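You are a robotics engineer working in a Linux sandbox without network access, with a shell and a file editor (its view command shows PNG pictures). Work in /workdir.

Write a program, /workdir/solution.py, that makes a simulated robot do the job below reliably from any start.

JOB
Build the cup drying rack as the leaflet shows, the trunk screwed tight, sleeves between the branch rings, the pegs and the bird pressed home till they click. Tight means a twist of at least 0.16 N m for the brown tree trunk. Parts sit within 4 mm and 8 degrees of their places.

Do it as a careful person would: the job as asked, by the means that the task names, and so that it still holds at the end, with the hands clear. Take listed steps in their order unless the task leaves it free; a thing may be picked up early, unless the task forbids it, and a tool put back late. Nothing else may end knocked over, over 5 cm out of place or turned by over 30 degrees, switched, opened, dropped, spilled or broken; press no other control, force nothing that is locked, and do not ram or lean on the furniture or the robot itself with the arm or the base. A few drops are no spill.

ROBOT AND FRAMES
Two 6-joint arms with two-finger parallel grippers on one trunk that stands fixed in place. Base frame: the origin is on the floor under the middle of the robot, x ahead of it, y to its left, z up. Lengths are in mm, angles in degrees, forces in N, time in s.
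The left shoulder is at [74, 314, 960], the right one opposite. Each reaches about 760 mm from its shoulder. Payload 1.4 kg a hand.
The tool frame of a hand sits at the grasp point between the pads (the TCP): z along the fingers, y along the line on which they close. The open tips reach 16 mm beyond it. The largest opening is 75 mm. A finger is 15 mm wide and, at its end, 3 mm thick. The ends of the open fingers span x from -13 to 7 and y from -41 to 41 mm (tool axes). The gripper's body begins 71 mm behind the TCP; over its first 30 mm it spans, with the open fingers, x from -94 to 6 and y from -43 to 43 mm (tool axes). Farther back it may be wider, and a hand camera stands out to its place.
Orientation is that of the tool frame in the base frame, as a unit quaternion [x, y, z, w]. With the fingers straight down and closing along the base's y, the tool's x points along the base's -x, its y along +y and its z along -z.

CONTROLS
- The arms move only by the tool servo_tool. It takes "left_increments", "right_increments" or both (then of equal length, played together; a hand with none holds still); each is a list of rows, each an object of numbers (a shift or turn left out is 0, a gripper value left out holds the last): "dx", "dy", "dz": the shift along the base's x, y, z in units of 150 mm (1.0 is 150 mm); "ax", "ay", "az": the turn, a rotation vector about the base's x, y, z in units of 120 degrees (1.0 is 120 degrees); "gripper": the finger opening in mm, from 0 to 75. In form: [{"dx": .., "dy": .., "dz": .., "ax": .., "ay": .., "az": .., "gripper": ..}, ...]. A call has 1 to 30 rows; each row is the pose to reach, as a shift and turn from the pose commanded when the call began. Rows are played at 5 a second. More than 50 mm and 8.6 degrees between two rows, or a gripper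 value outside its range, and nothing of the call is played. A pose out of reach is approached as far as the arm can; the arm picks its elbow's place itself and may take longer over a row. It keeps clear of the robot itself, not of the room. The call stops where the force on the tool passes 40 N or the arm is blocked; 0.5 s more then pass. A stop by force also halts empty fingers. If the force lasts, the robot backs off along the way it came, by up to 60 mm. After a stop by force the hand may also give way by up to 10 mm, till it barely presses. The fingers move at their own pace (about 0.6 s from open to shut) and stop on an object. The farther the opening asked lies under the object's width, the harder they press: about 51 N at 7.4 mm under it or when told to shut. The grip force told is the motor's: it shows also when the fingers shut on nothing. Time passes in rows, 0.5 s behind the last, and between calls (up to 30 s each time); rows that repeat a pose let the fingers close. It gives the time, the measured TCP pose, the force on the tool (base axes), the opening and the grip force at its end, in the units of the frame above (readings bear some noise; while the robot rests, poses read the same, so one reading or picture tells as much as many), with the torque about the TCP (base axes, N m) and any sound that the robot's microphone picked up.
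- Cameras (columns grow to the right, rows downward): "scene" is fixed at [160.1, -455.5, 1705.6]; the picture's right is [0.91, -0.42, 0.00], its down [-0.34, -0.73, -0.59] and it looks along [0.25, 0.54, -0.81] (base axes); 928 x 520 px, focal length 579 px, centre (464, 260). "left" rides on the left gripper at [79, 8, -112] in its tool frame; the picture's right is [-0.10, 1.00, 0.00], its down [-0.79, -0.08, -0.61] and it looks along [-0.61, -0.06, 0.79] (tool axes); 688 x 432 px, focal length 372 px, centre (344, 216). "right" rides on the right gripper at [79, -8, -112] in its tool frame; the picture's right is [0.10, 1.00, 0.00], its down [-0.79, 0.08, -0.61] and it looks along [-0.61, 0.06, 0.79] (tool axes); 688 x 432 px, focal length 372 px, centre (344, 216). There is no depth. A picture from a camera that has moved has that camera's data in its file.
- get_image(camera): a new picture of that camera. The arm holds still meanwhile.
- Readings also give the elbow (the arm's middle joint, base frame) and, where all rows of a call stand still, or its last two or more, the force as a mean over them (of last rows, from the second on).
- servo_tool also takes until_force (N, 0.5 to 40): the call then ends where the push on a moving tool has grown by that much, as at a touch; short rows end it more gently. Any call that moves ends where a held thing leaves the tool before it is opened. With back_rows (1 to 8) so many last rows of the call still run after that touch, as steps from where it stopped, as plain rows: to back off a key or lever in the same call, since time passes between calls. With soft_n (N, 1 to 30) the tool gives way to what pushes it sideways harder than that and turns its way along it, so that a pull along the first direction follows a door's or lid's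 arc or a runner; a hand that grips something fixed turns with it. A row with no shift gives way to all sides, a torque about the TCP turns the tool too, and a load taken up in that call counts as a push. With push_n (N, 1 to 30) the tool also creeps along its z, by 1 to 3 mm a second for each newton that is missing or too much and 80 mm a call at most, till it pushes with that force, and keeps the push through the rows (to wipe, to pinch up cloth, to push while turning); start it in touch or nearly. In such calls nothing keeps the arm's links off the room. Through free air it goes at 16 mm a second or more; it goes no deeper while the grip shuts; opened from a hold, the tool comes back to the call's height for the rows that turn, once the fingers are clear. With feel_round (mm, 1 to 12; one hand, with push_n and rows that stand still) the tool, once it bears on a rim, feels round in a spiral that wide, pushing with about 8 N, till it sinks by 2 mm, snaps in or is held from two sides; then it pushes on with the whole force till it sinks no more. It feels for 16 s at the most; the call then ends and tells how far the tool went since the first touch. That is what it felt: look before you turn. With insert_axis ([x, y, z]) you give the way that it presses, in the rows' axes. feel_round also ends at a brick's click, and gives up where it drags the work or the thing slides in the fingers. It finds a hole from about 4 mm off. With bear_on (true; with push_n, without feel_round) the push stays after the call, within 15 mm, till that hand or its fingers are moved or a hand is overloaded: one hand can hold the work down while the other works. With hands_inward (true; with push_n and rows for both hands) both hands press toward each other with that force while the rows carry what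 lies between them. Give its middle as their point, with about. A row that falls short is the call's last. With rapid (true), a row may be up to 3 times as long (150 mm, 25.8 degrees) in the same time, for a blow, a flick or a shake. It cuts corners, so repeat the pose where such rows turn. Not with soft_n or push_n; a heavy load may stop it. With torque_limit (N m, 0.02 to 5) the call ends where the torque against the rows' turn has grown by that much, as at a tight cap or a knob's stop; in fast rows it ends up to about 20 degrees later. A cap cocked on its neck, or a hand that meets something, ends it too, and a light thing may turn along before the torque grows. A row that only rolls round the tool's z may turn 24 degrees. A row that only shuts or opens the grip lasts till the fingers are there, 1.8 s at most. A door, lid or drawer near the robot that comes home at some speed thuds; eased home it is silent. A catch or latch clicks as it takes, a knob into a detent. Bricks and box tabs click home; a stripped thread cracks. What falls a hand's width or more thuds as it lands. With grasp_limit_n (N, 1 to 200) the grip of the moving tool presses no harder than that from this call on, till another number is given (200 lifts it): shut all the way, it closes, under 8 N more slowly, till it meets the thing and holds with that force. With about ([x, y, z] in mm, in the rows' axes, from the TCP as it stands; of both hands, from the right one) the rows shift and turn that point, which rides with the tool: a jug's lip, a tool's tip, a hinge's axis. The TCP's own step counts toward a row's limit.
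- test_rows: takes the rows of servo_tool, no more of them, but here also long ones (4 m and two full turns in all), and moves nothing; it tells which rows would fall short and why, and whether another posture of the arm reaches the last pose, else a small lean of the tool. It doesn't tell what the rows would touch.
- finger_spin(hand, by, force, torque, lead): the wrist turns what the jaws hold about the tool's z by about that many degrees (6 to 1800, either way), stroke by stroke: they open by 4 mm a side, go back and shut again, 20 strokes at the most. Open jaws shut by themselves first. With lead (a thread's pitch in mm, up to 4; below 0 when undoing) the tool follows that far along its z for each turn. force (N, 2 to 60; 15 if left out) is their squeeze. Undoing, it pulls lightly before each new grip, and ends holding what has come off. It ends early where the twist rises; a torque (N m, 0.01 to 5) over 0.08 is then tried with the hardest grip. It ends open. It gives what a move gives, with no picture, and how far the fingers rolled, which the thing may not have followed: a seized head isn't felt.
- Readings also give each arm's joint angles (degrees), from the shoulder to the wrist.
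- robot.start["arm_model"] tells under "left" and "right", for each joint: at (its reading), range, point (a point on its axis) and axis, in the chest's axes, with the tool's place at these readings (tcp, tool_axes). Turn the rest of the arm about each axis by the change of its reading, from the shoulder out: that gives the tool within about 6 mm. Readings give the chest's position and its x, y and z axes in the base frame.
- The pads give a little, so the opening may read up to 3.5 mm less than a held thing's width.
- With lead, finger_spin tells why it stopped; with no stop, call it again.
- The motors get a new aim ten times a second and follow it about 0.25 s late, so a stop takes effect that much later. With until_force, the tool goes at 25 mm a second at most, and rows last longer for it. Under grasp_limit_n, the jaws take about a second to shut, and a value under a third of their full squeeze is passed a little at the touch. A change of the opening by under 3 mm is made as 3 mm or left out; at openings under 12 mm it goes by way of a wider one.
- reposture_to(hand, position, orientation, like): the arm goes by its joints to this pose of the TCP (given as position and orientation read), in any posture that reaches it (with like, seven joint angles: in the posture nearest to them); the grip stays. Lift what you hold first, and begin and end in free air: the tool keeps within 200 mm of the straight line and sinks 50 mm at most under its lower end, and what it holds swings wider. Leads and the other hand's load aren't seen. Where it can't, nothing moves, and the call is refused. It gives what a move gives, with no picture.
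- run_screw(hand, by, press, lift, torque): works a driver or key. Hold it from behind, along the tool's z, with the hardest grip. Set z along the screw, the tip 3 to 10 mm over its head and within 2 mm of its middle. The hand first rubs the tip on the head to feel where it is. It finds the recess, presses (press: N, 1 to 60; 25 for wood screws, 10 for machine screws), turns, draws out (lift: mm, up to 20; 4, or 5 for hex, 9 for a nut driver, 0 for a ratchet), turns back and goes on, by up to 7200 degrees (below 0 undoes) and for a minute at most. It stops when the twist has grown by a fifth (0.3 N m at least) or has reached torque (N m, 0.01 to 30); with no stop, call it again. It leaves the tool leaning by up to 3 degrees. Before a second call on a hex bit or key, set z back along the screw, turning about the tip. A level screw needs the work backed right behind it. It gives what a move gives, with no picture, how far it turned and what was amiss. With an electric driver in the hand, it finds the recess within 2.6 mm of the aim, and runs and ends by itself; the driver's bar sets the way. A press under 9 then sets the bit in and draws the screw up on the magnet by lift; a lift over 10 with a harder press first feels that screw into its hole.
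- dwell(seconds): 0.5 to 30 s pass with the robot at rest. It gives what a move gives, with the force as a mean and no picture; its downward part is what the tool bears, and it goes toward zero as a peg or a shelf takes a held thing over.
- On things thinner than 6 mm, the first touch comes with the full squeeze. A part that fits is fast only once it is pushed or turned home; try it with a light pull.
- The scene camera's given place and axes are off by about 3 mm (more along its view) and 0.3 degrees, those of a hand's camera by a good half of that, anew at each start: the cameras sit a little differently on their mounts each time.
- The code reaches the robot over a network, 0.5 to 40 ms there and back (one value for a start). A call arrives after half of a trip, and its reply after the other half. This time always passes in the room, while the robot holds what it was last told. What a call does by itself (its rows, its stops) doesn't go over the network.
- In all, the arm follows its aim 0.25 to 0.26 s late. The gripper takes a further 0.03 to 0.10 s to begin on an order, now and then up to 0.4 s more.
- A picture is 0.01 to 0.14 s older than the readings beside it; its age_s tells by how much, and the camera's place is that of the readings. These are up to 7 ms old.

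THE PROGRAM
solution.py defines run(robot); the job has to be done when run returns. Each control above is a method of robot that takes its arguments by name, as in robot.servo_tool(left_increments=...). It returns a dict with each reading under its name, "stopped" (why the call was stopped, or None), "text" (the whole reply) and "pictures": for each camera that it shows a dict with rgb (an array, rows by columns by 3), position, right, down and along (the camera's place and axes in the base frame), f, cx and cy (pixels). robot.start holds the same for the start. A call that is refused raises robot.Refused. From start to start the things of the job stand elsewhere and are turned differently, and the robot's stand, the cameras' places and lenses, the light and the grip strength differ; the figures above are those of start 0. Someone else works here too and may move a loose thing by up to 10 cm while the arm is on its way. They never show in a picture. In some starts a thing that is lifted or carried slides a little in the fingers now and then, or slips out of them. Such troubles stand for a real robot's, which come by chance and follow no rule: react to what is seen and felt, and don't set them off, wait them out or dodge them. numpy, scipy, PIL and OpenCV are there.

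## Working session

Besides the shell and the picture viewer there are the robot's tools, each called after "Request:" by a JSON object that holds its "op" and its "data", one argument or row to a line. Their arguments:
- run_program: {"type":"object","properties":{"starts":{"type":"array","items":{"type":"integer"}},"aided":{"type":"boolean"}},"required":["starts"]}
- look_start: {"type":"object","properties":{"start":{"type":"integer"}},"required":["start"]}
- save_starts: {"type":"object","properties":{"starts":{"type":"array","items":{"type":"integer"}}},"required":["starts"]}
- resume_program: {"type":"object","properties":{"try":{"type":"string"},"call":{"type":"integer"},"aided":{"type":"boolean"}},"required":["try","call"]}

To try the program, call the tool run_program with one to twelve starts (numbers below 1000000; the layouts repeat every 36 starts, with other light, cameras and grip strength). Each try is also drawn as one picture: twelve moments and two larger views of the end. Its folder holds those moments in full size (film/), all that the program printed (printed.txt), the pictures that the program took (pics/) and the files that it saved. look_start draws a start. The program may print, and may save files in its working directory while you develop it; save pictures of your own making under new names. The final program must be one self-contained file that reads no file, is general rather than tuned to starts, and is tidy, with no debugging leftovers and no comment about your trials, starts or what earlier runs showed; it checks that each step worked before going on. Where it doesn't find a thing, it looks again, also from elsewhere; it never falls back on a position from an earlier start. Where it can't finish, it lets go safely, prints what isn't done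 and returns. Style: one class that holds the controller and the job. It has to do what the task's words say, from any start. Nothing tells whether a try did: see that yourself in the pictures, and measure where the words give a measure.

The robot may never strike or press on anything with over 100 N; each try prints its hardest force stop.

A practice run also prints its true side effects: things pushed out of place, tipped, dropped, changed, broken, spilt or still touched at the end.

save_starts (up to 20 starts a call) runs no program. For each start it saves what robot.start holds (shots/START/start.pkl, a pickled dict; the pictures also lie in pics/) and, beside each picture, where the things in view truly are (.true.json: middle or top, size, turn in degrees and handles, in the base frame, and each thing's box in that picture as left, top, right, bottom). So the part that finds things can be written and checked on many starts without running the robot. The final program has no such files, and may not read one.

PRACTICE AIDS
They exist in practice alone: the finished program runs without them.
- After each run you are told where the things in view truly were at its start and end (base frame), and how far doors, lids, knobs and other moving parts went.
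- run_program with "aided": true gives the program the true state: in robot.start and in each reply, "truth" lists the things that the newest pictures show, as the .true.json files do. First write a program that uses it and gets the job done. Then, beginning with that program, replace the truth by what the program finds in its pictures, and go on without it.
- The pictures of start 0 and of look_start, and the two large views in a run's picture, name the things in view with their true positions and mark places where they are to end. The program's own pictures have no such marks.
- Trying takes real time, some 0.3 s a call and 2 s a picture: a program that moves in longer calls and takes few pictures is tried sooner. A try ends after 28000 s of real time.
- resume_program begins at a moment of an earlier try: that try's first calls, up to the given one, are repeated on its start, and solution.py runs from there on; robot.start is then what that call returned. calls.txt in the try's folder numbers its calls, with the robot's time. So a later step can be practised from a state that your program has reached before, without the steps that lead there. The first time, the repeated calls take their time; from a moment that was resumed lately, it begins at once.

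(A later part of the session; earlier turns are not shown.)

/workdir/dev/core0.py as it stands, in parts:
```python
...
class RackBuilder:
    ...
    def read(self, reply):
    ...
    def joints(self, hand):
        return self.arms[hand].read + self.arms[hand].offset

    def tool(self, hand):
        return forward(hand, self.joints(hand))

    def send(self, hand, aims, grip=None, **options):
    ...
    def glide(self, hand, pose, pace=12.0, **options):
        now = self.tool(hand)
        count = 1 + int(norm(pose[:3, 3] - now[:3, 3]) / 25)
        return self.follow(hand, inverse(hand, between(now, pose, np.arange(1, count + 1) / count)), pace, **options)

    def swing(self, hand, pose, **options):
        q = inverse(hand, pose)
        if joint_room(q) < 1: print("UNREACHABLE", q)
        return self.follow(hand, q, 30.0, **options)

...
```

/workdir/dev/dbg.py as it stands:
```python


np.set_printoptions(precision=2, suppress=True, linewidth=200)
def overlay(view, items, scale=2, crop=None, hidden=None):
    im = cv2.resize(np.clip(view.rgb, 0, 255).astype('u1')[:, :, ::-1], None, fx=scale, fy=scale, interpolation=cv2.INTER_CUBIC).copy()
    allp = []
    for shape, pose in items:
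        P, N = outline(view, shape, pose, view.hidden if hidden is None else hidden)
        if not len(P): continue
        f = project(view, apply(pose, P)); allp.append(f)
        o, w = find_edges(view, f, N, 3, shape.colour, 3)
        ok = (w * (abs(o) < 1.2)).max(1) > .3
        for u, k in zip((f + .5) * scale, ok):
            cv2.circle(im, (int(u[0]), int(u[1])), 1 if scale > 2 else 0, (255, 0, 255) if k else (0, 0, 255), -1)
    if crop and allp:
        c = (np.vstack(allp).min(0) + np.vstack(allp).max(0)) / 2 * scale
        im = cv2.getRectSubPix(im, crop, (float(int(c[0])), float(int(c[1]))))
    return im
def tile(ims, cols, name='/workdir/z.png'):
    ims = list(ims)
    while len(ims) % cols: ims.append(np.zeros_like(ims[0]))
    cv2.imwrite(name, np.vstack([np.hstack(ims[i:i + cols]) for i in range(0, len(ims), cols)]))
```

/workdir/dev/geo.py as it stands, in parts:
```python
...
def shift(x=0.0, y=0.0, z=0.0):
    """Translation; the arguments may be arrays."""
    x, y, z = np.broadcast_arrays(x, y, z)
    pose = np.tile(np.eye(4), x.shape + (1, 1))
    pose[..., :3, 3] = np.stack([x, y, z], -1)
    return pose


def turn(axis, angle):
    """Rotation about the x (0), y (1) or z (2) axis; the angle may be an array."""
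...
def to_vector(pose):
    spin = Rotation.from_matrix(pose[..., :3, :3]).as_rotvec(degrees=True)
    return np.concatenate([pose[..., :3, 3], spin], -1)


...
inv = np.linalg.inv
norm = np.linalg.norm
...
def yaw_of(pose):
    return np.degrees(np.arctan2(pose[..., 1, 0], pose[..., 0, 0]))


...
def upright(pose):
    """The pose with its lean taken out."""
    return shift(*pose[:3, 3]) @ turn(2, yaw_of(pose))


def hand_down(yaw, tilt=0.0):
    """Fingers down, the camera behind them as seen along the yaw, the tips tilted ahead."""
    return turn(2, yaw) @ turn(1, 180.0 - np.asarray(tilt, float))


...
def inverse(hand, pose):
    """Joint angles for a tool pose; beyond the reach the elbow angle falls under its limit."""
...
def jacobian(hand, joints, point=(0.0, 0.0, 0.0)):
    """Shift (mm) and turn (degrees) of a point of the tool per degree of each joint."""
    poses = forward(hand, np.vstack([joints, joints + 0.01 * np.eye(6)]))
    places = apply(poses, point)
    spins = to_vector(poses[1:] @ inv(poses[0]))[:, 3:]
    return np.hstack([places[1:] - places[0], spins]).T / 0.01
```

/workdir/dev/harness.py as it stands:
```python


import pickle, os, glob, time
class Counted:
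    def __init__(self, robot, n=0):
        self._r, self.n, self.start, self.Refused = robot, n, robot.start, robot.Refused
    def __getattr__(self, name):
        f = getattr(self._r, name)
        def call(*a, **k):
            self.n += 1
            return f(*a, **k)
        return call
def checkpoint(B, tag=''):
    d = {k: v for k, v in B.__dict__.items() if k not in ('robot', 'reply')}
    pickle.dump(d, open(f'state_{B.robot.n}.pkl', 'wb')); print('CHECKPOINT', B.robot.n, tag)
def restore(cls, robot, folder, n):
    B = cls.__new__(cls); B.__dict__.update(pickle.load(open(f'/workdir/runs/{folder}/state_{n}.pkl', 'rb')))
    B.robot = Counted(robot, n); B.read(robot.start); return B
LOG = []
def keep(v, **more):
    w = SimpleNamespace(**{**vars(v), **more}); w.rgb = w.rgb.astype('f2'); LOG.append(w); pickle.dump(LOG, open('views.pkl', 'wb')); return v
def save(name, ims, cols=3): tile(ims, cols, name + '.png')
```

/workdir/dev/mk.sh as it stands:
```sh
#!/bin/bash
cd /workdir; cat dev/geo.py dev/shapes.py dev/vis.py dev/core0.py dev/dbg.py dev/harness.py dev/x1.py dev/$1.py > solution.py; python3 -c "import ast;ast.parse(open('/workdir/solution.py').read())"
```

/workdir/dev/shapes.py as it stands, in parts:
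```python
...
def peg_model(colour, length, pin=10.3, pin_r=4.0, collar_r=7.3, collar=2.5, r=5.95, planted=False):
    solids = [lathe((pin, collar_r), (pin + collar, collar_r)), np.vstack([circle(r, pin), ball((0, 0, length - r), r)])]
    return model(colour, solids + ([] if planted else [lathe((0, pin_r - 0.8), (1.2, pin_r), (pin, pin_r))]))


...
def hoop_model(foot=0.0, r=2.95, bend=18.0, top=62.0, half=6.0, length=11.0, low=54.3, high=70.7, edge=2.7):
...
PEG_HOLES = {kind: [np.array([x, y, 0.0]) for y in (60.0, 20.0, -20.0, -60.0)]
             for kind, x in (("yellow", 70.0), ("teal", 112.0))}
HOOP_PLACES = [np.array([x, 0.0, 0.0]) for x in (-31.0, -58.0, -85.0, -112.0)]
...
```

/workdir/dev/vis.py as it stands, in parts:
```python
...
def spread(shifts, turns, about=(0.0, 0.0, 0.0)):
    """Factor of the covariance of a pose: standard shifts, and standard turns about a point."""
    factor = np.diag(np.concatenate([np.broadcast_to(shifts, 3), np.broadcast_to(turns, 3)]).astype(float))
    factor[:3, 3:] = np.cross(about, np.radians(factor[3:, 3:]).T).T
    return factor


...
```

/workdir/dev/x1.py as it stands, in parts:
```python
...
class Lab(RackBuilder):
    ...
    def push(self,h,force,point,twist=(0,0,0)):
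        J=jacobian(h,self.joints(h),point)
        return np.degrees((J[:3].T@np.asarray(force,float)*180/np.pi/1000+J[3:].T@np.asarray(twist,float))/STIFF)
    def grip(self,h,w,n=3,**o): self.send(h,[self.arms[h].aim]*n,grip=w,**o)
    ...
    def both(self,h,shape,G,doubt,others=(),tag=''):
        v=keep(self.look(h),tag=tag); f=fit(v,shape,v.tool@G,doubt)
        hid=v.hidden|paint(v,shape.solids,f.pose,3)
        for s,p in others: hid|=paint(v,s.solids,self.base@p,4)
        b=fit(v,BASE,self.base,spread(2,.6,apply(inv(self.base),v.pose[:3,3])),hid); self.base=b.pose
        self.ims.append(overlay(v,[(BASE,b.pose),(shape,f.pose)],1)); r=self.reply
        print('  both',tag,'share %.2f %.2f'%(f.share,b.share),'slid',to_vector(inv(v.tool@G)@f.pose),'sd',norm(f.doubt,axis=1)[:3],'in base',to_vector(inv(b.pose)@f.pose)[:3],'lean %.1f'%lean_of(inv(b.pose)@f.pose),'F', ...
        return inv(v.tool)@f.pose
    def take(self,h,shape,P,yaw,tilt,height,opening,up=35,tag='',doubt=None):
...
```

```bash
cd /workdir; cat runs/011*/printed.txt | cut -c1-260; tail -8 runs/011*/calls.txt
```

```text
d [0. 0. 0. 0. 0. 0.] got [ 0.06 -0.03  0.01 -0.01  0.14  0.15] gap [ 0.26 -1.52 -1.15  1.12  0.85  0.67]
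d [0. 0. 0. 0. 0. 0.] got [ 0.    0.02 -0.11  0.09  0.    0.  ] gap [ 0.26 -1.54 -1.04  1.03  0.85  0.67]
d [0. 0. 0. 0. 0. 0.] got [-0.02  0.01 -0.08  0.1  -0.13 -0.11] gap [ 0.28 -1.56 -0.96  0.93  0.98  0.78]
d [ 0.15 -0.15 -0.15  0.15  0.15  0.15] got [ 0.01 -0.12  0.13 -0.16  0.11  0.25] gap [ 0.41 -1.58 -1.24  1.24  1.01  0.69]
d [ 0.15 -0.15 -0.15  0.15  0.15  0.15] got [-0.   -0.07 -0.14  0.1  -0.04  0.  ] gap [ 0.57 -1.66 -1.26  1.29  1.2   0.83]
d [ 0.15 -0.15 -0.15  0.15  0.15  0.15] got [ 0.24  0.09 -0.54  0.56  0.11  0.22] gap [ 0.48 -1.9  -0.87  0.88  1.24  0.76]
d [ 0.15 -0.15 -0.15  0.15  0.15  0.15] got [ 0.21 -0.05 -0.3   0.32  0.17  0.18] gap [ 0.42 -2.   -0.72  0.71  1.22  0.73]
d [ 0.4 -0.4 -0.4  0.4  0.4  0.4] got [ 0.51 -0.53 -0.41  0.18  0.62  0.31] gap [ 0.31 -1.88 -0.71  0.94  1.    0.82]
d [ 0.4 -0.4 -0.4  0.4  0.4  0.4] got [ 0.45 -0.19 -1.11  0.89  0.41  0.62] gap [ 0.26 -2.09  0.    0.45  1.    0.6 ]
d [0. 0. 0. 0. 0. 0.] got [-0.02 -0.08 -0.07  0.04 -0.04 -0.01] gap [ 0.28 -2.    0.07  0.41  1.04  0.61]
d [0. 0. 0. 0. 0. 0.] got [-0.01 -0.1   0.1  -0.11 -0.04 -0.  ] gap [ 0.28 -1.91 -0.03  0.52  1.07  0.61]
d [-0.14  0.95  0.02 -0.26 -0.54 -0.31] got [ 0.03  0.11 -0.16  0.15  0.04  0.03] gap [ 0.11 -1.07  0.14  0.11  0.49  0.28]
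d [0. 0. 0. 0. 0. 0.] got [-0.   -0.06  0.09 -0.14 -0.03  0.  ] gap [ 0.11 -1.01  0.05  0.25  0.53  0.28]
d [0. 0. 0. 0. 0. 0.] got [ 0.01  0.01 -0.04  0.03  0.    0.01] gap [ 0.1  -1.02  0.09  0.22  0.52  0.27]
d [-0.1   1.02 -0.09 -0.22 -0.52 -0.27] got [ 0.04 -0.02  0.01  0.01  0.01  0.04] gap [-0.04  0.02 -0.01 -0.01 -0.01 -0.04]
d [0. 0. 0. 0. 0. 0.] got [ 0.01  0.02 -0.03  0.01  0.    0.01] gap [-0.05  0.    0.02 -0.03 -0.02 -0.04]
d [0. 0. 0. 0. 0. 0.] got [ 0.01  0.01 -0.04  0.03  0.    0.01] gap [-0.05 -0.01  0.06 -0.06 -0.02 -0.05]
d [ 0.1 -0.3 -0.2  0.3  0.3  0.2] got [ 0.01 -0.   -0.04  0.04 -0.01 -0.1 ] gap [ 0.04 -0.31 -0.09  0.21  0.3   0.25]
d [ 0.1 -0.3 -0.2  0.3  0.3  0.2] got [-0.   -0.04 -0.06  0.   -0.02  0.11] gap [ 0.14 -0.56 -0.24  0.5   0.61  0.34]
d [ 0.1 -0.3 -0.2  0.3  0.3  0.2] got [ 0.   -0.05  0.01  0.04  0.    0.  ] gap [ 0.23 -0.81 -0.45  0.76  0.91  0.53]
d [ 0.1 -0.3 -0.2  0.3  0.3  0.2] got [ 0.   -0.   -0.09  0.1   0.02  0.11] gap [ 0.33 -1.11 -0.56  0.96  1.19  0.62]
d [ 0.1 -0.3 -0.2  0.3  0.3  0.2] got [ 0.13  0.03 -0.16  0.43  0.65  0.28] gap [ 0.3  -1.43 -0.6   0.83  0.84  0.55]
d [ 0.1 -0.3 -0.2  0.3  0.3  0.2] got [ 0.13 -0.06 -0.37  0.38  0.3   0.31] gap [ 0.27 -1.68 -0.43  0.75  0.84  0.44]
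d [ 0.1 -0.3 -0.2  0.3  0.3  0.2] got [-0.01 -0.03 -0.17  0.42  0.06 -0.02] gap [ 0.38 -1.95 -0.46  0.64  1.08  0.65]
d [ 0.1 -0.3 -0.2  0.3  0.3  0.2] got [ 0.19 -0.05 -0.39  0.23  0.38  0.26] gap [ 0.29 -2.19 -0.27  0.7   1.    0.59]
d [ 0.3 -0.  -0.   0.   0.   0. ] got [ 0.38 -0.05  0.07 -0.14  0.18  0.23] gap [ 0.21 -2.14 -0.34  0.84  0.82  0.37]
d [ 0.  -0.3 -0.   0.   0.   0. ] got [ 0.01 -0.57 -0.1   0.09 -0.07 -0.11] gap [ 0.2  -1.87 -0.24  0.75  0.89  0.48]
d [ 0.  -0.  -0.3  0.   0.   0. ] got [ 0.01  0.03 -0.09  0.06  0.    0.01] gap [ 0.19 -1.89 -0.45  0.69  0.89  0.47]
d [ 0.  -0.  -0.   0.3  0.   0. ] got [ 0.04 -0.1   0.12 -0.16  0.09  0.02] gap [ 0.15 -1.79 -0.57  1.14  0.8   0.45]
d [ 0.  -0.  -0.   0.   0.3  0. ] got [ 0.01  0.03 -0.1   0.13  0.15  0.01] gap [ 0.14 -1.83 -0.47  1.02  0.94  0.44]
d [ 0.  -0.  -0.   0.   0.   0.3] got [ 0.02 -0.04 -0.03  0.09  0.38  0.07] gap [ 0.12 -1.78 -0.43  0.92  0.56  0.67]
  both 15 share 0.87 0.98 slid [ 0.11 -0.09  0.07 -0.14 -0.1   0.01] sd [0.23 0.12 0.19] in base [76.64 62.12 17.18] lean 0.4 F [0.6, 1.2, 2.3] w 10.5
  both 3 share 0.82 0.98 slid [ 0.08  0.1  -0.03  0.04 -0.14  0.01] sd [0.24 0.12 0.19] in base [73.89 57.85  5.08] lean 0.5 F [1.1, 0.8, 3.1] w 10.5
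      NEWS the left tool went since the first touch: [0.2, -0.2, 0.0]
  both felt share 0.89 0.98 slid [-0.32  0.05  0.35 -0.09 -0.26  0.07] sd [0.42 0.18 0.47] in base [74.77 57.33 -0.36] lean 2.8 F [0.5, 0.0, 10.4] w 10.5
clock: 122.0
left_position: [434.7, 58.7, 808.5]
left_orientation: [0.203, 0.963, -0.065, 0.167]
left_ft_force: [0.5, 0.0, 10.4]
left_mean force: [-1.25, 0.93, 10.01]
left_moment: [0.01, 0.12, -0.01]
left_width: 10.5
left_grasp_force: 54.9
left_joint angles: [31.8, 37.4, 0.0, 95.0, 26.9, 89.5, 8.0]
left_elbow: [213.0, 205.0, 1170.1]
right_position: [294.0, -444.4, 1001.9]
right_orientation: [0.266, 0.963, 0.022, 0.035]
right_ft_force: [-0.9, 1.5, -1.1]
right_mean force: [-1.68, 1.59, -0.89]
right_moment: [-0.01, -0.06, -0.09]
right_width: 75.0
right_grasp_force: 0.0
right_joint angles: [-33.5, 7.5, 0.0, 91.2, 78.2, 86.4, -2.5]
right_elbow: [105.1, -330.0, 1222.0]
left joints allow a turn about the tool's z of: [130.0, -110.0]
the left tool went since the first touch: [0.2, -0.2, 0.0]
chest position: [-0.1, 0.2, 960.0]
chest axes: [[1.0, 0.0, 0.0002], [0.0, 1.0, 0.0], [-0.0002, 0.0, 1.0]]
71 99.5 s servo_tool
72 100.6 s servo_tool
73 102.3 s servo_tool
74 102.3 s get_image
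75 104.2 s servo_tool
76 104.2 s get_image
77 122.0 s servo_tool
78 122.0 s get_image
```

```bash
cd /workdir; cat > dev/e9.py <<'E'
def run(robot):
    B=restore(Lab,robot,'010_start4',40); h='left'; arm=B.arms[h]
    B.glide(h,shift(z=40)@B.tool(h),hold=2)
    R=B.robot; J=lambda r:np.array(r['left_joint angles'])[[0,1,3,4,5,6]]
    def go(n=1,**row):
        r=R.servo_tool(left_increments=[row]*n); B.read(r); return r
    p=robot.start['pictures']; print({k:(type(v),v if k!='rgb' else 0) for k,v in B.robot.get_image(camera='left')['pictures']['left'].items()})
    go(2,az=.04); print('pre',arm.read,J(B.reply))
    for k in range(30):
        go(az=.0004)
        if k%5==4: print(k,arm.read,J(B.reply))
    for k in range(10):
        go(az=.0016)
        if k%5==4: print(k,arm.read,J(B.reply))
    # repeatability of a closed loop of calls
    for k in range(8):
        go(2,dx=.1,dy=.05); a=arm.read; go(2,dx=-.1,dy=-.05); print('loop',a,arm.read,B.reply['left_position'])
    for k in range(5):
        for j in range(4): go(2,dx=.025,dy=.0125)
        a=arm.read; go(2,dx=-.1,dy=-.05); print('loop4',a,arm.read,B.reply['left_position'])
E
dev/mk.sh e9
```

```text
(no output)
```

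Request:
{"op": "resume_program", "data": {
  "try": "010_start4",
  "call": 40
}}

```text
start 4: the program ran to its end; ended at 134 s after 84 calls; force stops 0; side effects: dryer short is still touched; picture: runs/012_start4/film.png
truly, at the start (base frame, mm): green rack base middle [360.0, 2.0, 763.0], turned -2.0 degrees; white plate hoop middle [309.0, 336.0, 784.0], turned -98.0 degrees; white plate hoop middle [304.0, 297.0, 784.0], turned -98.0 degrees; white plate hoop middle [298.0, 257.0, 784.0], turned -98.0 degrees; white plate hoop middle [292.0, 217.0, 784.0], turned -98.0 degrees; blue spoon holder middle [278.0, -214.0, 775.0], turned 80.0 degrees; large green branch ring middle [469.0, -283.0, 762.0], turned 178.0 degrees; brown trunk sleeve middle [306.0, -326.0, 759.0], turned 80.0 degrees; medium orange branch ring middle [368.0, -241.0, 762.0], turned 80.0 degrees; brown trunk sleeve middle [296.0, -380.0, 759.0], turned 80.0 degrees; small pink branch ring middle [370.0, -363.0, 762.0], turned 80.0 degrees; short yellow peg middle [430.0, 333.0, 780.0], turned 82.0 degrees; short yellow peg middle [423.0, 284.0, 780.0], turned 82.0 degrees; short yellow peg middle [416.0, 235.0, 780.0], turned 82.0 degrees; short yellow peg middle [408.0, 185.0, 780.0], turned 82.0 degrees; tall teal peg middle [480.0, 326.0, 803.0], turned 82.0 degrees
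truly, at the end (base frame, mm): green rack base middle [360.0, 2.0, 763.0], turned -2.0 degrees; white plate hoop middle [309.0, 336.0, 784.0], turned -98.0 degrees; white plate hoop middle [304.0, 297.0, 784.0], turned -98.0 degrees; white plate hoop middle [298.0, 257.0, 784.0], turned -98.0 degrees; white plate hoop middle [292.0, 217.0, 784.0], turned -98.0 degrees; blue spoon holder middle [278.0, -214.0, 775.0], turned 80.0 degrees; large green branch ring middle [469.0, -283.0, 762.0], turned 178.0 degrees; brown trunk sleeve middle [306.0, -326.0, 759.0], turned 80.0 degrees; medium orange branch ring middle [368.0, -241.0, 762.0], turned 80.0 degrees; brown trunk sleeve middle [296.0, -380.0, 759.0], turned 80.0 degrees; small pink branch ring middle [370.0, -363.0, 762.0], turned 80.0 degrees; short yellow peg middle [430.0, 333.0, 780.0], turned 82.0 degrees; short yellow peg middle [423.0, 284.0, 780.0], turned 82.0 degrees; short yellow peg middle [416.0, 235.0, 780.0], turned 82.0 degrees; short yellow peg middle [443.0, 61.0, 868.0], turned 69.0 degrees; tall teal peg middle [458.0, 178.0, 803.0], turned 82.0 degrees
02])), 'down': (<class 'numpy.ndarray'>, array([ 0.49, -0.27,  0.83])), 'along': (<class 'numpy.ndarray'>, array([ 0.71, -0.43, -0.56])), 'f': (<class 'float'>, 372.4), 'cx': (<class 'float'>, 344.0), 'cy': (<class 'float'>, 216.0), 'age_s': (<class 'float'>, 0.024), 'rgb': (<class 'numpy.ndarray'>, 0)}
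pre [-31.7   33.06  87.5   40.8   -0.25 -10.29] [31.7 33.  87.7 40.6 90.3 10.3]
4 [-31.66  32.96  87.55  40.71  -0.21 -10.49] [31.7 32.9 87.6 40.7 90.3 10.5]
9 [-31.62  32.87  87.47  41.    -0.59 -10.86] [31.6 32.9 87.5 41.  90.6 10.9]
14 [-31.7   32.88  87.14  41.16  -0.59 -11.17] [31.7 32.8 87.3 41.  90.6 11.2]
19 [-31.68  32.8   87.18  41.11  -0.64 -11.25] [31.7 32.8 87.2 41.  90.6 11.3]
24 [-31.61  32.71  87.2   41.02  -0.59 -11.42] [31.6 32.8 87.1 41.1 90.6 11.5]
29 [-31.72  32.75  87.04  41.11  -0.94 -11.82] [31.7 32.7 87.1 41.1 90.9 11.8]
4 [-31.78  32.63  87.07  41.06  -1.3  -12.77] [31.8 32.7 87.  41.1 91.3 12.8]
9 [-31.75  32.64  86.97  41.09  -1.6  -13.62] [31.7 32.6 87.  41.1 91.6 13.7]
loop [-30.09  32.84  84.15  41.78  -1.58 -13.65] [-31.52  32.67  85.14  41.84  -1.56 -14.05] [441.1, 59.1, 880.6]
loop [-30.26  32.71  84.52  41.87  -1.52 -13.85] [-31.4   32.63  85.46  42.03  -1.73 -14.05] [439.8, 61.5, 879.2]
loop [-30.31  32.72  84.93  42.01  -1.69 -13.88] [-31.26  32.63  85.65  42.03  -1.61 -14.05] [439.3, 62.7, 878.2]
loop [-30.29  32.81  84.45  42.11  -1.55 -13.88] [-31.38  32.53  85.77  41.87  -1.57 -14.06] [438.9, 61.7, 878.5]
loop [-30.34  32.69  84.87  41.9   -1.53 -13.94] [-31.38  32.55  85.92  42.02  -1.7  -14.05] [437.9, 62.8, 877.5]
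loop [-30.42  32.78  85.25  42.12  -1.64 -13.9 ] [-31.32  32.63  85.48  42.    -1.72 -14.09] [440.1, 62.0, 879.1]
loop [-30.3   32.65  84.94  41.91  -1.62 -13.88] [-31.25  32.56  85.52  42.03  -1.7  -14.02] [440.2, 62.6, 879.4]
loop [-30.15  32.77  84.29  42.12  -1.71 -13.83] [-31.31  32.51  85.48  41.97  -1.64 -13.97] [440.3, 61.8, 880.0]
loop4 [-30.26  32.74  84.53  42.09  -1.54 -13.85] [-31.21  32.55  85.31  42.04  -1.77 -13.96] [441.4, 62.5, 880.5]
loop4 [-30.18  32.69  84.58  41.98  -1.55 -13.76] [-31.22  32.56  85.63  42.13  -1.58 -13.9 ] [439.3, 63.1, 878.8]
loop4 [-30.18  32.66  84.5   42.09  -1.55 -13.76] [-31.16  32.58  85.26  42.02  -1.65 -13.93] [441.7, 62.4, 880.6]
loop4 [-30.24  32.71  84.9   42.2   -1.72 -13.82] [-31.28  32.5   85.47  42.03  -1.73 -13.92] [440.4, 62.4, 880.1]
loop4 [-30.12  32.64  84.76  42.04  -1.72 -13.8 ] [-31.13  32.52  85.    42.09  -1.72 -13.87] [442.9, 62.3, 882.2]
```

```bash
cd /workdir; cat runs/012*/printed.txt | cut -c1-700 | head -12
```

```text
{'position': (<class 'numpy.ndarray'>, array([336.4, 120.8, 945.7])), 'right': (<class 'numpy.ndarray'>, array([ 0.51,  0.86, -0.02])), 'down': (<class 'numpy.ndarray'>, array([ 0.49, -0.27,  0.83])), 'along': (<class 'numpy.ndarray'>, array([ 0.71, -0.43, -0.56])), 'f': (<class 'float'>, 372.4), 'cx': (<class 'float'>, 344.0), 'cy': (<class 'float'>, 216.0), 'age_s': (<class 'float'>, 0.024), 'rgb': (<class 'numpy.ndarray'>, 0)}
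pre [-31.7   33.06  87.5   40.8   -0.25 -10.29] [31.7 33.  87.7 40.6 90.3 10.3]
4 [-31.66  32.96  87.55  40.71  -0.21 -10.49] [31.7 32.9 87.6 40.7 90.3 10.5]
9 [-31.62  32.87  87.47  41.    -0.59 -10.86] [31.6 32.9 87.5 41.  90.6 10.9]
14 [-31.7   32.88  87.14  41.16  -0.59 -11.17] [31.7 32.8 87.3 41.  90.6 11.2]
19 [-31.68  32.8   87.18  41.11  -0.64 -11.25] [31.7 32.8 87.2 41.  90.6 11.3]
24 [-31.61  32.71  87.2   41.02  -0.59 -11.42] [31.6 32.8 87.1 41.1 90.6 11.5]
29 [-31.72  32.75  87.04  41.11  -0.94 -11.82] [31.7 32.7 87.1 41.1 90.9 11.8]
4 [-31.78  32.63  87.07  41.06  -1.3  -12.77] [31.8 32.7 87.  41.1 91.3 12.8]
9 [-31.75  32.64  86.97  41.09  -1.6  -13.62] [31.7 32.6 87.  41.1 91.6 13.7]
loop [-30.09  32.84  84.15  41.78  -1.58 -13.65] [-31.52  32.67  85.14  41.84  -1.56 -14.05] [441.1, 59.1, 880.6]
loop [-30.26  32.71  84.52  41.87  -1.52 -13.85] [-31.4   32.63  85.46  42.03  -1.73 -14.05] [439.8, 61.5, 879.2]
```

```bash
cd /workdir; cat >> dev/x1.py <<'E'
    def nudge(self,h,d):
        """wrist joints only, always arriving from the same side"""
        arm=self.arms[h]; 
        if not hasattr(arm,'fine'): arm.fine=arm.lag.copy()
        goal=arm.read+d; use=np.arange(6)>=3
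        rest=np.where(use,goal,arm.aim)
        back=rest-use*(arm.lag+.7); final=rest+use*arm.fine; near=final-use*.7
        self.send(h,[back,back,near-use*.4,near,final-use*.35,final,final])
        miss=(goal-arm.read)*use; arm.fine+=.7*miss; print('        nudge',d[3:],'miss',miss[3:],'others',(arm.read-goal)[:3])
    def landing(self,h,G,goal):
        """error (x,y,yaw) where the held thing would meet the goal's level if only the shoulder moved; joint step of the wrist; shoulder step"""
        P=self.tool(h)@G; J=jacobian(h,self.joints(h),G[:3,3]); e=np.r_[goal[:3,3]-P[:3,3],to_vector(goal@inv(P))[5]]
        A=J[[0,1,2,5]][:,[1,3,4,5]]; s=np.linalg.solve(A,e); slide=e[:2]-J[:2,1]*e[2]/J[2,1]
        return np.r_[slide,e[3]],np.r_[0,0,0,s[1:]],s[0]
    def relax(self,h,keep=.25):
        arm=self.arms[h]; aim=arm.read+keep*np.clip(arm.aim-arm.read,-arm.lag,arm.lag); return aim
E
cat > dev/e10.py <<'E'
def run(robot):
    B=restore(Lab,robot,'010_start4',40); h='left'; arm=B.arms[h]; G=pickle.load(open('/workdir/runs/010_start4/G.pkl','rb'))
    S=peg_model('yellow',61,pin_r=3.5)
    def at(p,z,yaw):
        T=B.base@shift(*p)@shift(z=z); T0=T@inv(G); return T@turn(2,yaw-yaw_of(T0@hand_down(0,0).T))@inv(G)
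    hole=PEG_HOLES['yellow'][0]
    for off in ((1.6,0,0),(0,1.2,0),(-.8,0,0),(0,0,0)):
        print('OFF',off); p=hole+off
        B.glide(h,at(p,14,-30),pace=5); B.glide(h,at(p,5,-30),pace=5,hold=2); B.send(h,[B.relax(h)])
        for k in range(6):
            G=B.both(h,S,G,spread(.2,.2,(0,0,47))); e,d,s=B.landing(h,G,at(p,0,-30)@G); print('     e',e)
            if norm(e[:2])<.35: break
            B.nudge(h,d)
        a=B.relax(h); e1=np.eye(6)[1]; r0=arm.read
        B.send(h,[a,a+e1*1.0]+list(np.linspace(a+e1*1.2,a+e1*(1.6+s+.7),6))+[a+e1*(1.6+s+.7)]); print('   moved',arm.read-r0)
        G=B.both(h,S,G,spread(.2,.2,(0,0,47)),tag='LANDED')
        z=(inv(B.base)@B.tool(h)@G)[2,3]
        if z<-1.2: break
    checkpoint(B,'in'); pickle.dump(G,open('G.pkl','wb'))
    a0=arm.aim.copy()
    for F in (3,6,9,12,16,20,25):
        aim=arm.read+B.push(h,(0,0,-F),G[:3,3])+e1*1.5; B.send(h,list(np.linspace(arm.aim,aim,3)[1:])+[aim]*2); G=B.both(h,S,G,spread(.3,.3,(0,0,47)),tag='F%d'%F)
    save('a',B.ims[-8:],4)
E
dev/mk.sh e10
```

```text
(no output)
```

Request:
{"op": "resume_program", "data": {
  "try": "010_start4",
  "call": 40
}}

```text
start 4: the program ran to its end; ended at 110 s after 48 calls; force stops 0; side effects: dryer short is still touched; picture: runs/013_start4/film.png
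truly, at the start (base frame, mm): green rack base middle [360.0, 2.0, 763.0], turned -2.0 degrees; white plate hoop middle [309.0, 336.0, 784.0], turned -98.0 degrees; white plate hoop middle [304.0, 297.0, 784.0], turned -98.0 degrees; white plate hoop middle [298.0, 257.0, 784.0], turned -98.0 degrees; white plate hoop middle [292.0, 217.0, 784.0], turned -98.0 degrees; blue spoon holder middle [278.0, -214.0, 775.0], turned 80.0 degrees; large green branch ring middle [469.0, -283.0, 762.0], turned 178.0 degrees; brown trunk sleeve middle [306.0, -326.0, 759.0], turned 80.0 degrees; medium orange branch ring middle [368.0, -241.0, 762.0], turned 80.0 degrees; brown trunk sleeve middle [296.0, -380.0, 759.0], turned 80.0 degrees; small pink branch ring middle [370.0, -363.0, 762.0], turned 80.0 degrees; short yellow peg middle [430.0, 333.0, 780.0], turned 82.0 degrees; short yellow peg middle [423.0, 284.0, 780.0], turned 82.0 degrees; short yellow peg middle [416.0, 235.0, 780.0], turned 82.0 degrees; short yellow peg middle [408.0, 185.0, 780.0], turned 82.0 degrees; tall teal peg middle [480.0, 326.0, 803.0], turned 82.0 degrees
truly, at the end (base frame, mm): green rack base middle [360.0, 2.0, 763.0], turned -2.0 degrees; white plate hoop middle [309.0, 336.0, 784.0], turned -98.0 degrees; white plate hoop middle [304.0, 297.0, 784.0], turned -98.0 degrees; white plate hoop middle [298.0, 257.0, 784.0], turned -98.0 degrees; white plate hoop middle [292.0, 217.0, 784.0], turned -98.0 degrees; blue spoon holder middle [278.0, -214.0, 775.0], turned 80.0 degrees; large green branch ring middle [469.0, -283.0, 762.0], turned 178.0 degrees; brown trunk sleeve middle [306.0, -326.0, 759.0], turned 80.0 degrees; medium orange branch ring middle [368.0, -241.0,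 762.0], turned 80.0 degrees; brown trunk sleeve middle [296.0, -380.0, 759.0], turned 80.0 degrees; small pink branch ring middle [370.0, -363.0, 762.0], turned 80.0 degrees; short yellow peg middle [430.0, 333.0, 780.0], turned 82.0 degrees; short yellow peg middle [423.0, 284.0, 780.0], turned 82.0 degrees; short yellow peg middle [416.0, 235.0, 780.0], turned 82.0 degrees; short yellow peg middle [433.0, 59.0, 784.0], turned 61.0 degrees; tall teal peg middle [458.0, 178.0, 803.0], turned 82.0 degrees
0.4, 0.3] w 10.5
     e [-0.42  0.24 -0.23]
        nudge [0.1  0.07 0.22] miss [0.12 0.07 0.22] others [ 0.   -0.03  0.05]
  both  share 0.82 0.98 slid [ 0.02 -0.01  0.   -0.02 -0.04  0.  ] sd [0.18 0.11 0.14] in base [72.18 60.05  4.57] lean 0.4 F [-0.4, -0.2, -0.4] w 10.5
     e [-0.4   0.15 -0.24]
        nudge [0.09 0.09 0.22] miss [-0.49 -0.29 -0.22] others [ 0.04  0.05 -0.11]
  both  share 0.83 0.99 slid [-0.04  0.02 -0.    0.01 -0.    0.  ] sd [0.18 0.1  0.14] in base [70.09 60.75  4.28] lean 0.3 F [-3.3, 1.3, 1.1] w 10.5
     e [ 1.54 -0.57  0.24]
        nudge [-0.34 -0.15 -0.21] miss [ 0.   -0.09  0.19] others [ 0.05  0.07 -0.1 ]
  both  share 0.92 0.99 slid [ 0.02  0.    0.01 -0.01 -0.03  0.  ] sd [0.18 0.1  0.14] in base [71.83 59.83  4.58] lean 0.5 F [-0.9, -0.5, 0.8] w 10.5
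     e [-0.05  0.35 -0.22]
        nudge [ 0.05 -0.01  0.24] miss [-0.21  0.1  -0.12] others [-0.12 -0.03  0.08]
  both  share 0.80 0.98 slid [-0.   -0.02  0.01 -0.01 -0.02  0.  ] sd [0.18 0.11 0.14] in base [70.43 60.99  4.36] lean 0.2 F [-2.2, 1.7, 0.3] w 10.5
     e [ 1.23 -0.81  0.23]
        nudge [-0.31 -0.05 -0.22] miss [-0.06  0.02  0.15] others [-0.04  0.11 -0.23]
   moved [ 0.02  0.97  0.05 -0.17  0.03 -0.13]
  both LANDED share 0.84 0.97 slid [ 0.24 -0.02  0.05 -0.02 -0.18  0.  ] sd [0.19 0.11 0.15] in base [69.86 59.83 -2.02] lean 0.5 F [-3.8, 2.3, 2.5] w 10.5
CHECKPOINT 74 in
  both F3 share 0.76 0.98 slid [ 0.13  0.01 -0.04  0.   -0.18  0.01] sd [0.28 0.13 0.19] in base [70.   59.8  -2.87] lean 0.5 F [-2.6, 1.6, 3.4] w 10.5
  both F6 share 0.69 0.98 slid [ 0.15 -0.01  0.    0.02 -0.19  0.01] sd [0.27 0.13 0.19] in base [70.14 59.75 -4.17] lean 0.5 F [-0.6, 1.1, 5.5] w 10.5
  both F9 share 0.63 0.99 slid [ 0.16 -0.05  0.01 -0.04 -0.18  0.01] sd [0.3  0.14 0.19] in base [70.25 59.63 -6.26] lean 0.5 F [-1.2, 0.4, 8.7] w 10.5
  both F12 share 0.54 0.99 slid [-0.48  0.13 -0.02  0.07  0.25  0.01] sd [0.29 0.15 0.19] in base [69.88 59.88 -7.39] lean 0.5 F [-1.0, 0.4, 12.0] w 10.5
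      NEWS heard: snap
  both F16 share 0.55 0.99 slid [-0.07  0.03  0.06  0.01  0.04  0.  ] sd [0.33 0.16 0.19] in base [ 69.81  59.93 -11.8 ] lean 0.6 F [0.0, -0.6, 16.6] w 10.5
  both F20 share 0.58 0.99 slid [-0.2   0.11  0.04  0.08  0.1   0.01] sd [0.33 0.16 0.19] in base [ 69.65  60.08 -11.8 ] lean 0.7 F [-4.3, 2.2, 22.4] w 10.5
  both F25 share 0.52 0.98 slid [-0.36  0.04  0.05  0.03  0.22  0.  ] sd [0.31 0.15 0.19] in base [ 69.4   60.18 -11.91] lean 1.1 F [-2.0, 0.7, 25.9] w 10.5
```

```bash
cd /workdir; cat runs/013*/printed.txt | sed 's/slid.*in base/in base/' | cut -c1-170
```

```text
OFF (1.6, 0, 0)
  both  share 0.87 0.99 in base [71.77 60.65  6.56] lean 0.3 F [-1.4, -0.6, 1.0] w 10.5
     e [ 2.24 -2.18 -0.  ]
        nudge [-0.65  0.16 -0.06] miss [-0.38 -0.27 -0.18] others [ 0.06  0.11 -0.11]
  both  share 0.85 0.99 in base [72.75 58.79  6.84] lean 0.5 F [-2.0, 0.6, 0.4] w 10.5
     e [ 1.43 -0.35  0.2 ]
        nudge [-0.3  -0.17 -0.15] miss [-0.18 -0.04  0.1 ] others [-0.04  0.09 -0.19]
  both  share 0.87 0.98 in base [74.06 58.16  7.17] lean 0.8 F [-1.3, 0.1, -0.5] w 10.5
     e [ 0.24  0.27 -0.02]
        nudge [-0.01 -0.08  0.05] miss [-0.1   0.02  0.27] others [ 0.02 -0.13  0.2 ]
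  both  share 0.92 0.99 in base [73.04 59.02  6.96] lean 0.5 F [-2.7, 1.8, -1.3] w 10.5
     e [ 1.17 -0.59 -0.29]
        nudge [-0.28  0.05  0.29] miss [-0.38  0.09 -0.16] others [-0.03  0.06 -0.12]
  both  share 0.89 0.99 in base [73.42 59.31  7.03] lean 0.6 F [-1.8, 0.7, -0.5] w 10.5
     e [ 0.8  -0.87  0.2 ]
        nudge [-0.24  0.02 -0.22] miss [ 0.18 -0.13 -0.4 ] others [ 0.08  0.04 -0.03]
  both  share 0.87 0.98 in base [75.19 58.28  7.28] lean 1.0 F [-1.5, 0.5, -0.8] w 10.5
     e [-0.85  0.18  0.34]
        nudge [ 0.18 -0.02 -0.35] miss [ 0.23 -0.09 -0.12] others [ 0.03 -0.06  0.08]
   moved [-0.04  1.28 -0.2   0.17 -0.1  -0.17]
  both LANDED share 0.83 0.98 in base [71.79 60.04 -0.64] lean 0.2 F [-4.4, 1.6, 3.9] w 10.5
OFF (0, 1.2, 0)
  both  share 0.81 0.98 in base [70.79 60.72  4.38] lean 0.1 F [-0.7, -0.8, 0.9] w 10.5
     e [ 0.87 -0.54 -0.14]
        nudge [-0.22  0.04  0.14] miss [0.22 0.18 0.27] others [-0.04 -0.06  0.18]
  both  share 0.85 0.98 in base [72.2  59.96  4.59] lean 0.4 F [-1.3, -0.4, 0.3] w 10.5
     e [-0.42  0.24 -0.23]
        nudge [0.1  0.07 0.22] miss [0.12 0.07 0.22] others [ 0.   -0.03  0.05]
  both  share 0.82 0.98 in base [72.18 60.05  4.57] lean 0.4 F [-0.4, -0.2, -0.4] w 10.5
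     e [-0.4   0.15 -0.24]
        nudge [0.09 0.09 0.22] miss [-0.49 -0.29 -0.22] others [ 0.04  0.05 -0.11]
  both  share 0.83 0.99 in base [70.09 60.75  4.28] lean 0.3 F [-3.3, 1.3, 1.1] w 10.5
     e [ 1.54 -0.57  0.24]
        nudge [-0.34 -0.15 -0.21] miss [ 0.   -0.09  0.19] others [ 0.05  0.07 -0.1 ]
  both  share 0.92 0.99 in base [71.83 59.83  4.58] lean 0.5 F [-0.9, -0.5, 0.8] w 10.5
     e [-0.05  0.35 -0.22]
        nudge [ 0.05 -0.01  0.24] miss [-0.21  0.1  -0.12] others [-0.12 -0.03  0.08]
  both  share 0.80 0.98 in base [70.43 60.99  4.36] lean 0.2 F [-2.2, 1.7, 0.3] w 10.5
     e [ 1.23 -0.81  0.23]
        nudge [-0.31 -0.05 -0.22] miss [-0.06  0.02  0.15] others [-0.04  0.11 -0.23]
   moved [ 0.02  0.97  0.05 -0.17  0.03 -0.13]
  both LANDED share 0.84 0.97 in base [69.86 59.83 -2.02] lean 0.5 F [-3.8, 2.3, 2.5] w 10.5
CHECKPOINT 74 in
  both F3 share 0.76 0.98 in base [70.   59.8  -2.87] lean 0.5 F [-2.6, 1.6, 3.4] w 10.5
  both F6 share 0.69 0.98 in base [70.14 59.75 -4.17] lean 0.5 F [-0.6, 1.1, 5.5] w 10.5
  both F9 share 0.63 0.99 in base [70.25 59.63 -6.26] lean 0.5 F [-1.2, 0.4, 8.7] w 10.5
  both F12 share 0.54 0.99 in base [69.88 59.88 -7.39] lean 0.5 F [-1.0, 0.4, 12.0] w 10.5
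      NEWS heard: snap
  both F16 share 0.55 0.99 in base [ 69.81  59.93 -11.8 ] lean 0.6 F [0.0, -0.6, 16.6] w 10.5
  both F20 share 0.58 0.99 in base [ 69.65  60.08 -11.8 ] lean 0.7 F [-4.3, 2.2, 22.4] w 10.5
  both F25 share 0.52 0.98 in base [ 69.4   60.18 -11.91] lean 1.1 F [-2.0, 0.7, 25.9] w 10.5
```

```bash
cd /workdir; python3 - <<'E'
s=open('dev/x1.py').read()
a=s.index('    def nudge'); b=s.index('    def landing')
s=s[:a]+'''    def nudge(self,h,d,use):
        arm=self.arms[h]; 
        if not hasattr(arm,'fine'): arm.fine=arm.lag.copy()
        goal=arm.read+d*use
        rest=np.where(use,goal,self.relax(h))
        back=rest-use*(arm.lag+.7); final=rest+use*arm.fine; near=final-use*.7
        self.send(h,[back,back,near,final-use*.35,final])
        miss=(goal-arm.read)*use; arm.fine+=.25*miss; print('        nudge',(d*use)[3:],'miss',miss[3:],'others',(arm.read-goal)[:3])
    def aim_at(self,h,G,goal,tol,turn_tol):
        for k in range(8):
            e,d,s=self.landing(h,G,goal); print('     e',e)
            if norm(e[:2])<tol and abs(e[2])<turn_tol: break
            J=jacobian(h,self.joints(h),G[:3,3]); eff=np.abs(d)*np.hypot(norm(J[:2],axis=0)/tol,J[5]/turn_tol)
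            self.nudge(h,d,eff>=min(.6,eff.max()))
        return k
    def land(self,h,S,G,goal,grip,tol=.7,turn_tol=3,sink=1.,others=(),hover=5):
        arm=self.arms[h]
        T=lambda z:self.base@shift(z=z)@goal@inv(G)
        self.glide(h,T(hover+9),pace=8,hold=2); G=self.both(h,S,G,spread(.5,.5,(0,0,grip)),others,tag='high'); self.glide(h,T(hover),pace=5,hold=2)
        for k in range(4):
            G=self.both(h,S,G,spread(.2,.2,(0,0,grip)),others,tag='hover')
            if self.aim_at(h,G,self.base@goal,tol,turn_tol)==0: break
        s=self.landing(h,G,self.base@goal)[2]; a=self.relax(h); e1=np.eye(6)[1]
        self.send(h,[a,a+e1*1.0]+list(np.linspace(a+e1*1.2,a+e1*(1.6+s+sink),6))+[a+e1*(1.6+s+sink)])
        return self.both(h,S,G,spread(.2,.2,(0,0,grip)),others,tag='LANDED')
    def press(self,h,F,point,n=3):
        arm=self.arms[h]; aim=arm.read+self.push(h,(0,0,-F),point)+np.eye(6)[1]*1.5; self.send(h,list(np.linspace(arm.aim,aim,n+1)[1:])+[aim]*2)
    def ease(self,h):
        arm=self.arms[h]
        for k in range(2): self.send(h,list(np.linspace(arm.aim,arm.read,4)[1:]))
    def yawed(self,G,p,yaw):
        T=shift(*p); T0=self.base@T@inv(G); return T@turn(2,yaw-yaw_of(T0@hand_down(0,0).T))
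'''+s[b:]
open('dev/x1.py','w').write(s)
E
cat > dev/e11.py <<'E'
def run(robot):
    B=restore(Lab,robot,'013_start4',74); h='left'; arm=B.arms[h]; G=pickle.load(open('/workdir/runs/013_start4/G.pkl','rb'))
    for F in (8,16,24): B.press(h,F,G[:3,3])
    B.ease(h); B.grip(h,30); B.glide(h,shift(z=100)@B.tool(h)); B.base=upright(B.base)
    P=shift(299,223,749)@turn(2,82); S=hoop_model(); tilt=15
    G=B.take(h,hoop_model(11),P,-8,tilt,64,30,tag='hoop')
    checkpoint(B,'hoop held'); pickle.dump(G,open('G.pkl','wb'))
    B.glide(h,shift(z=90)@B.tool(h)); goal=shift(*HOOP_PLACES[0])@turn(2,0)
    print(yaw_of(B.base@goal@inv(G)@hand_down(0,0).T),inverse(h,B.base@goal@inv(G)))
    B.swing(h,B.base@shift(z=100)@goal@inv(G))
    G=B.land(h,S,G,goal,64,turn_tol=.6)
    for F in (3,6,10,15,20):
        B.press(h,F,G[:3,3]); G=B.both(h,S,G,spread(.3,.3,(0,0,64)),tag='F%d'%F)
    save('a',B.ims,4)
E
dev/mk.sh e11
```

```text
(no output)
```

Request:
{"op": "resume_program", "data": {
  "try": "013_start4",
  "call": 74
}}

```text
start 4: the program ran to its end; ended at 157 s after 46 calls; force stops 0; side effects: dryer hoop is still touched; picture: runs/014_start4/film.png
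truly, at the start (base frame, mm): green rack base middle [360.0, 2.0, 763.0], turned -2.0 degrees; white plate hoop middle [309.0, 336.0, 784.0], turned -98.0 degrees; white plate hoop middle [304.0, 297.0, 784.0], turned -98.0 degrees; white plate hoop middle [298.0, 257.0, 784.0], turned -98.0 degrees; white plate hoop middle [292.0, 217.0, 784.0], turned -98.0 degrees; blue spoon holder middle [278.0, -214.0, 775.0], turned 80.0 degrees; large green branch ring middle [469.0, -283.0, 762.0], turned 178.0 degrees; brown trunk sleeve middle [306.0, -326.0, 759.0], turned 80.0 degrees; medium orange branch ring middle [368.0, -241.0, 762.0], turned 80.0 degrees; brown trunk sleeve middle [296.0, -380.0, 759.0], turned 80.0 degrees; small pink branch ring middle [370.0, -363.0, 762.0], turned 80.0 degrees; short yellow peg middle [430.0, 333.0, 780.0], turned 82.0 degrees; short yellow peg middle [423.0, 284.0, 780.0], turned 82.0 degrees; short yellow peg middle [416.0, 235.0, 780.0], turned 82.0 degrees; short yellow peg middle [408.0, 185.0, 780.0], turned 82.0 degrees; tall teal peg middle [480.0, 326.0, 803.0], turned 82.0 degrees
truly, at the end (base frame, mm): green rack base middle [360.0, 2.0, 763.0], turned -2.0 degrees; white plate hoop middle [309.0, 336.0, 784.0], turned -98.0 degrees; white plate hoop middle [304.0, 297.0, 784.0], turned -98.0 degrees; white plate hoop middle [298.0, 257.0, 784.0], turned -98.0 degrees; white plate hoop middle [331.0, -2.0, 800.0], turned 178.0 degrees; blue spoon holder middle [278.0, -214.0, 775.0], turned 80.0 degrees; large green branch ring middle [469.0, -283.0, 762.0], turned 178.0 degrees; brown trunk sleeve middle [306.0, -326.0, 759.0], turned 80.0 degrees; medium orange branch ring middle [368.0, -241.0, 762.0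], turned 80.0 degrees; brown trunk sleeve middle [296.0, -380.0, 759.0], turned 80.0 degrees; small pink branch ring middle [370.0, -363.0, 762.0], turned 80.0 degrees; short yellow peg middle [416.0, 235.0, 780.0], turned 82.0 degrees; short yellow peg middle [433.0, 59.0, 784.0], turned 61.0 degrees; brown tree trunk middle [462.0, -405.0, 835.0], turned 80.0 degrees; red bird middle [249.0, -319.0, 766.0], turned -130.0 degrees; purple tray middle [365.0, 267.0, 753.0], turned -98.0 degrees
re 0.83 147 moved [-0.81  3.34  1.77  1.46  1.46 -0.49] sd [0.19 0.7  0.43 0.45 0.16 0.17]
CHECKPOINT 94 hoop held
-92.27705256791721 [-46.47  31.41  99.28  36.49  11.37  44.37]
  both high share 0.76 0.96 slid [-0.15  0.51  0.32  0.15  0.07  0.03] sd [0.16 0.54 0.31] in base [-27.12   3.32  13.73] lean 0.3 F [0.2, -0.8, 1.6] w 11.1
  both hover share 0.72 0.95 slid [ 0.03  0.05  0.08  0.01 -0.01  0.03] sd [0.14 0.25 0.15] in base [-27.97   1.29   5.43] lean 0.3 F [1.1, 0.7, 2.8] w 11.1
     e [-1.25 -3.11 -0.06]
        nudge [-0.29  0.74 -0.  ] miss [ 0.21  0.27 -0.  ] others [ 0.18 -0.04 -0.02]
     e [-2.86 -0.73  0.  ]
        nudge [ 0.26  0.61 -0.  ] miss [0.25 0.13 0.  ] others [ 0.12  0.   -0.03]
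     e [-2.16  0.08 -0.02]
        nudge [ 0.29  0.36 -0.  ] miss [ 0.18  0.35 -0.  ] others [-0.02 -0.05  0.17]
     e [-1.04 -0.85  0.  ]
        nudge [ 0.    0.32 -0.  ] miss [-0.    0.32  0.  ] others [-0.02 -0.01 -0.01]
     e [-0.9  -0.79  0.  ]
        nudge [-0.    0.28 -0.  ] miss [-0.   -0.07 -0.  ] others [ 0.1   0.01 -0.01]
     e [-0.43 -0.25  0.05]
  both hover share 0.71 0.95 slid [-0.04  0.08  0.05  0.02  0.01  0.03] sd [0.14 0.25 0.15] in base [-29.84  -2.77   5.34] lean 1.2 F [-0.5, -0.3, -0.3] w 11.1
     e [0.74 0.91 0.17]
        nudge [ 0.   -0.31 -0.  ] miss [-0.   -0.22 -0.  ] others [ 0.07  0.11 -0.19]
     e [0.14 0.23 0.17]
  both hover share 0.75 0.95 slid [-0.02  0.1   0.03  0.03  0.02  0.01] sd [0.14 0.25 0.15] in base [-29.28  -2.16   5.38] lean 1.0 F [-1.5, 0.7, -0.9] w 11.1
     e [0.17 0.32 0.1 ]
  both LANDED share 0.73 0.94 slid [-0.03  0.07  0.04  0.01  0.01 -0.01] sd [0.14 0.25 0.15] in base [-29.89  -1.49   3.48] lean 0.8 F [-3.9, 3.4, 6.4] w 11.1
  both F3 share 0.75 0.95 slid [-0.03  0.15  0.09  0.03  0.02  0.  ] sd [0.17 0.36 0.2 ] in base [-29.76  -1.34   3.58] lean 0.8 F [-4.7, 3.1, 5.8] w 11.1
  both F6 share 0.71 0.94 slid [ 0.07  0.13  0.1   0.03 -0.05  0.04] sd [0.17 0.36 0.2 ] in base [-29.67  -1.19   3.61] lean 0.8 F [-2.2, 2.9, 8.6] w 11.1
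  both F10 share 0.67 0.95 slid [-0.07  0.19  0.05  0.04  0.05  0.03] sd [0.17 0.36 0.21] in base [-29.65  -1.08   3.44] lean 0.8 F [-2.6, 1.4, 11.6] w 11.1
  both F15 share 0.68 0.94 slid [-0.24  0.5  -0.22  0.17  0.   -0.19] sd [0.16 0.36 0.22] in base [-29.92  -2.63   1.83] lean 1.0 F [-1.2, -0.2, 16.1] w 11.1
  both F20 share 0.65 0.94 slid [-0.04  0.33 -0.11  0.08 -0.03 -0.13] sd [0.15 0.36 0.22] in base [-29.96  -2.32   1.71] lean 0.9 F [-1.7, -0.4, 23.5] w 11.1
```

```bash
cd /workdir; cat runs/014*/printed.txt | cut -c1-190 | head -24; cp runs/014*/a.png z.png
```

```text
      NEWS heard: snap
  find hoop share 0.88 196 moved [ 0.5  -1.44  1.05 -0.08 -0.31  0.35] sd [0.23 0.97 0.73 0.52 0.21 0.13]
  find hoop share 0.90 219 moved [-0.95 -0.35 -0.88  0.14  0.09 -0.13] sd [0.18 0.4  0.34 0.3  0.17 0.13]
        want [-0.06  0.    0.   -0.18  0.   -0.21] rev [0 0 0 0 0 0] got [-0.   -0.06  0.58 -0.89 -0.01 -0.23]
        want [-0.06 -0.4   0.    0.    0.    0.  ] rev [0 1 0 0 0 0] got [-0.   -0.7  -0.1   0.05  0.11 -0.24]
        want [ 0.    0.    0.4  -0.33  0.    0.34] rev [0 0 0 0 0 1] got [ 0.02 -0.01  0.04 -0.03  0.03  0.24]
        want [ 0.    0.    0.37 -0.31  0.    0.12] rev [0 0 0 0 0 0] got [ 0.01  0.01  0.38 -0.28  0.03  0.  ]
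     settle [0.88 2.   2.02 1.84 0.32]
  width 11.1 moved [ 0.1   0.08 -0.04 -0.1   0.01  0.13]
  find hoop held share 0.83 147 moved [-0.81  3.34  1.77  1.46  1.46 -0.49] sd [0.19 0.7  0.43 0.45 0.16 0.17]
CHECKPOINT 94 hoop held
-92.27705256791721 [-46.47  31.41  99.28  36.49  11.37  44.37]
  both high share 0.76 0.96 slid [-0.15  0.51  0.32  0.15  0.07  0.03] sd [0.16 0.54 0.31] in base [-27.12   3.32  13.73] lean 0.3 F [0.2, -0.8, 1.6] w 11.1
  both hover share 0.72 0.95 slid [ 0.03  0.05  0.08  0.01 -0.01  0.03] sd [0.14 0.25 0.15] in base [-27.97   1.29   5.43] lean 0.3 F [1.1, 0.7, 2.8] w 11.1
     e [-1.25 -3.11 -0.06]
        nudge [-0.29  0.74 -0.  ] miss [ 0.21  0.27 -0.  ] others [ 0.18 -0.04 -0.02]
     e [-2.86 -0.73  0.  ]
        nudge [ 0.26  0.61 -0.  ] miss [0.25 0.13 0.  ] others [ 0.12  0.   -0.03]
     e [-2.16  0.08 -0.02]
        nudge [ 0.29  0.36 -0.  ] miss [ 0.18  0.35 -0.  ] others [-0.02 -0.05  0.17]
     e [-1.04 -0.85  0.  ]
        nudge [ 0.    0.32 -0.  ] miss [-0.    0.32  0.  ] others [-0.02 -0.01 -0.01]
     e [-0.9  -0.79  0.  ]
        nudge [-0.    0.28 -0.  ] miss [-0.   -0.07 -0.  ] others [ 0.1   0.01 -0.01]
```

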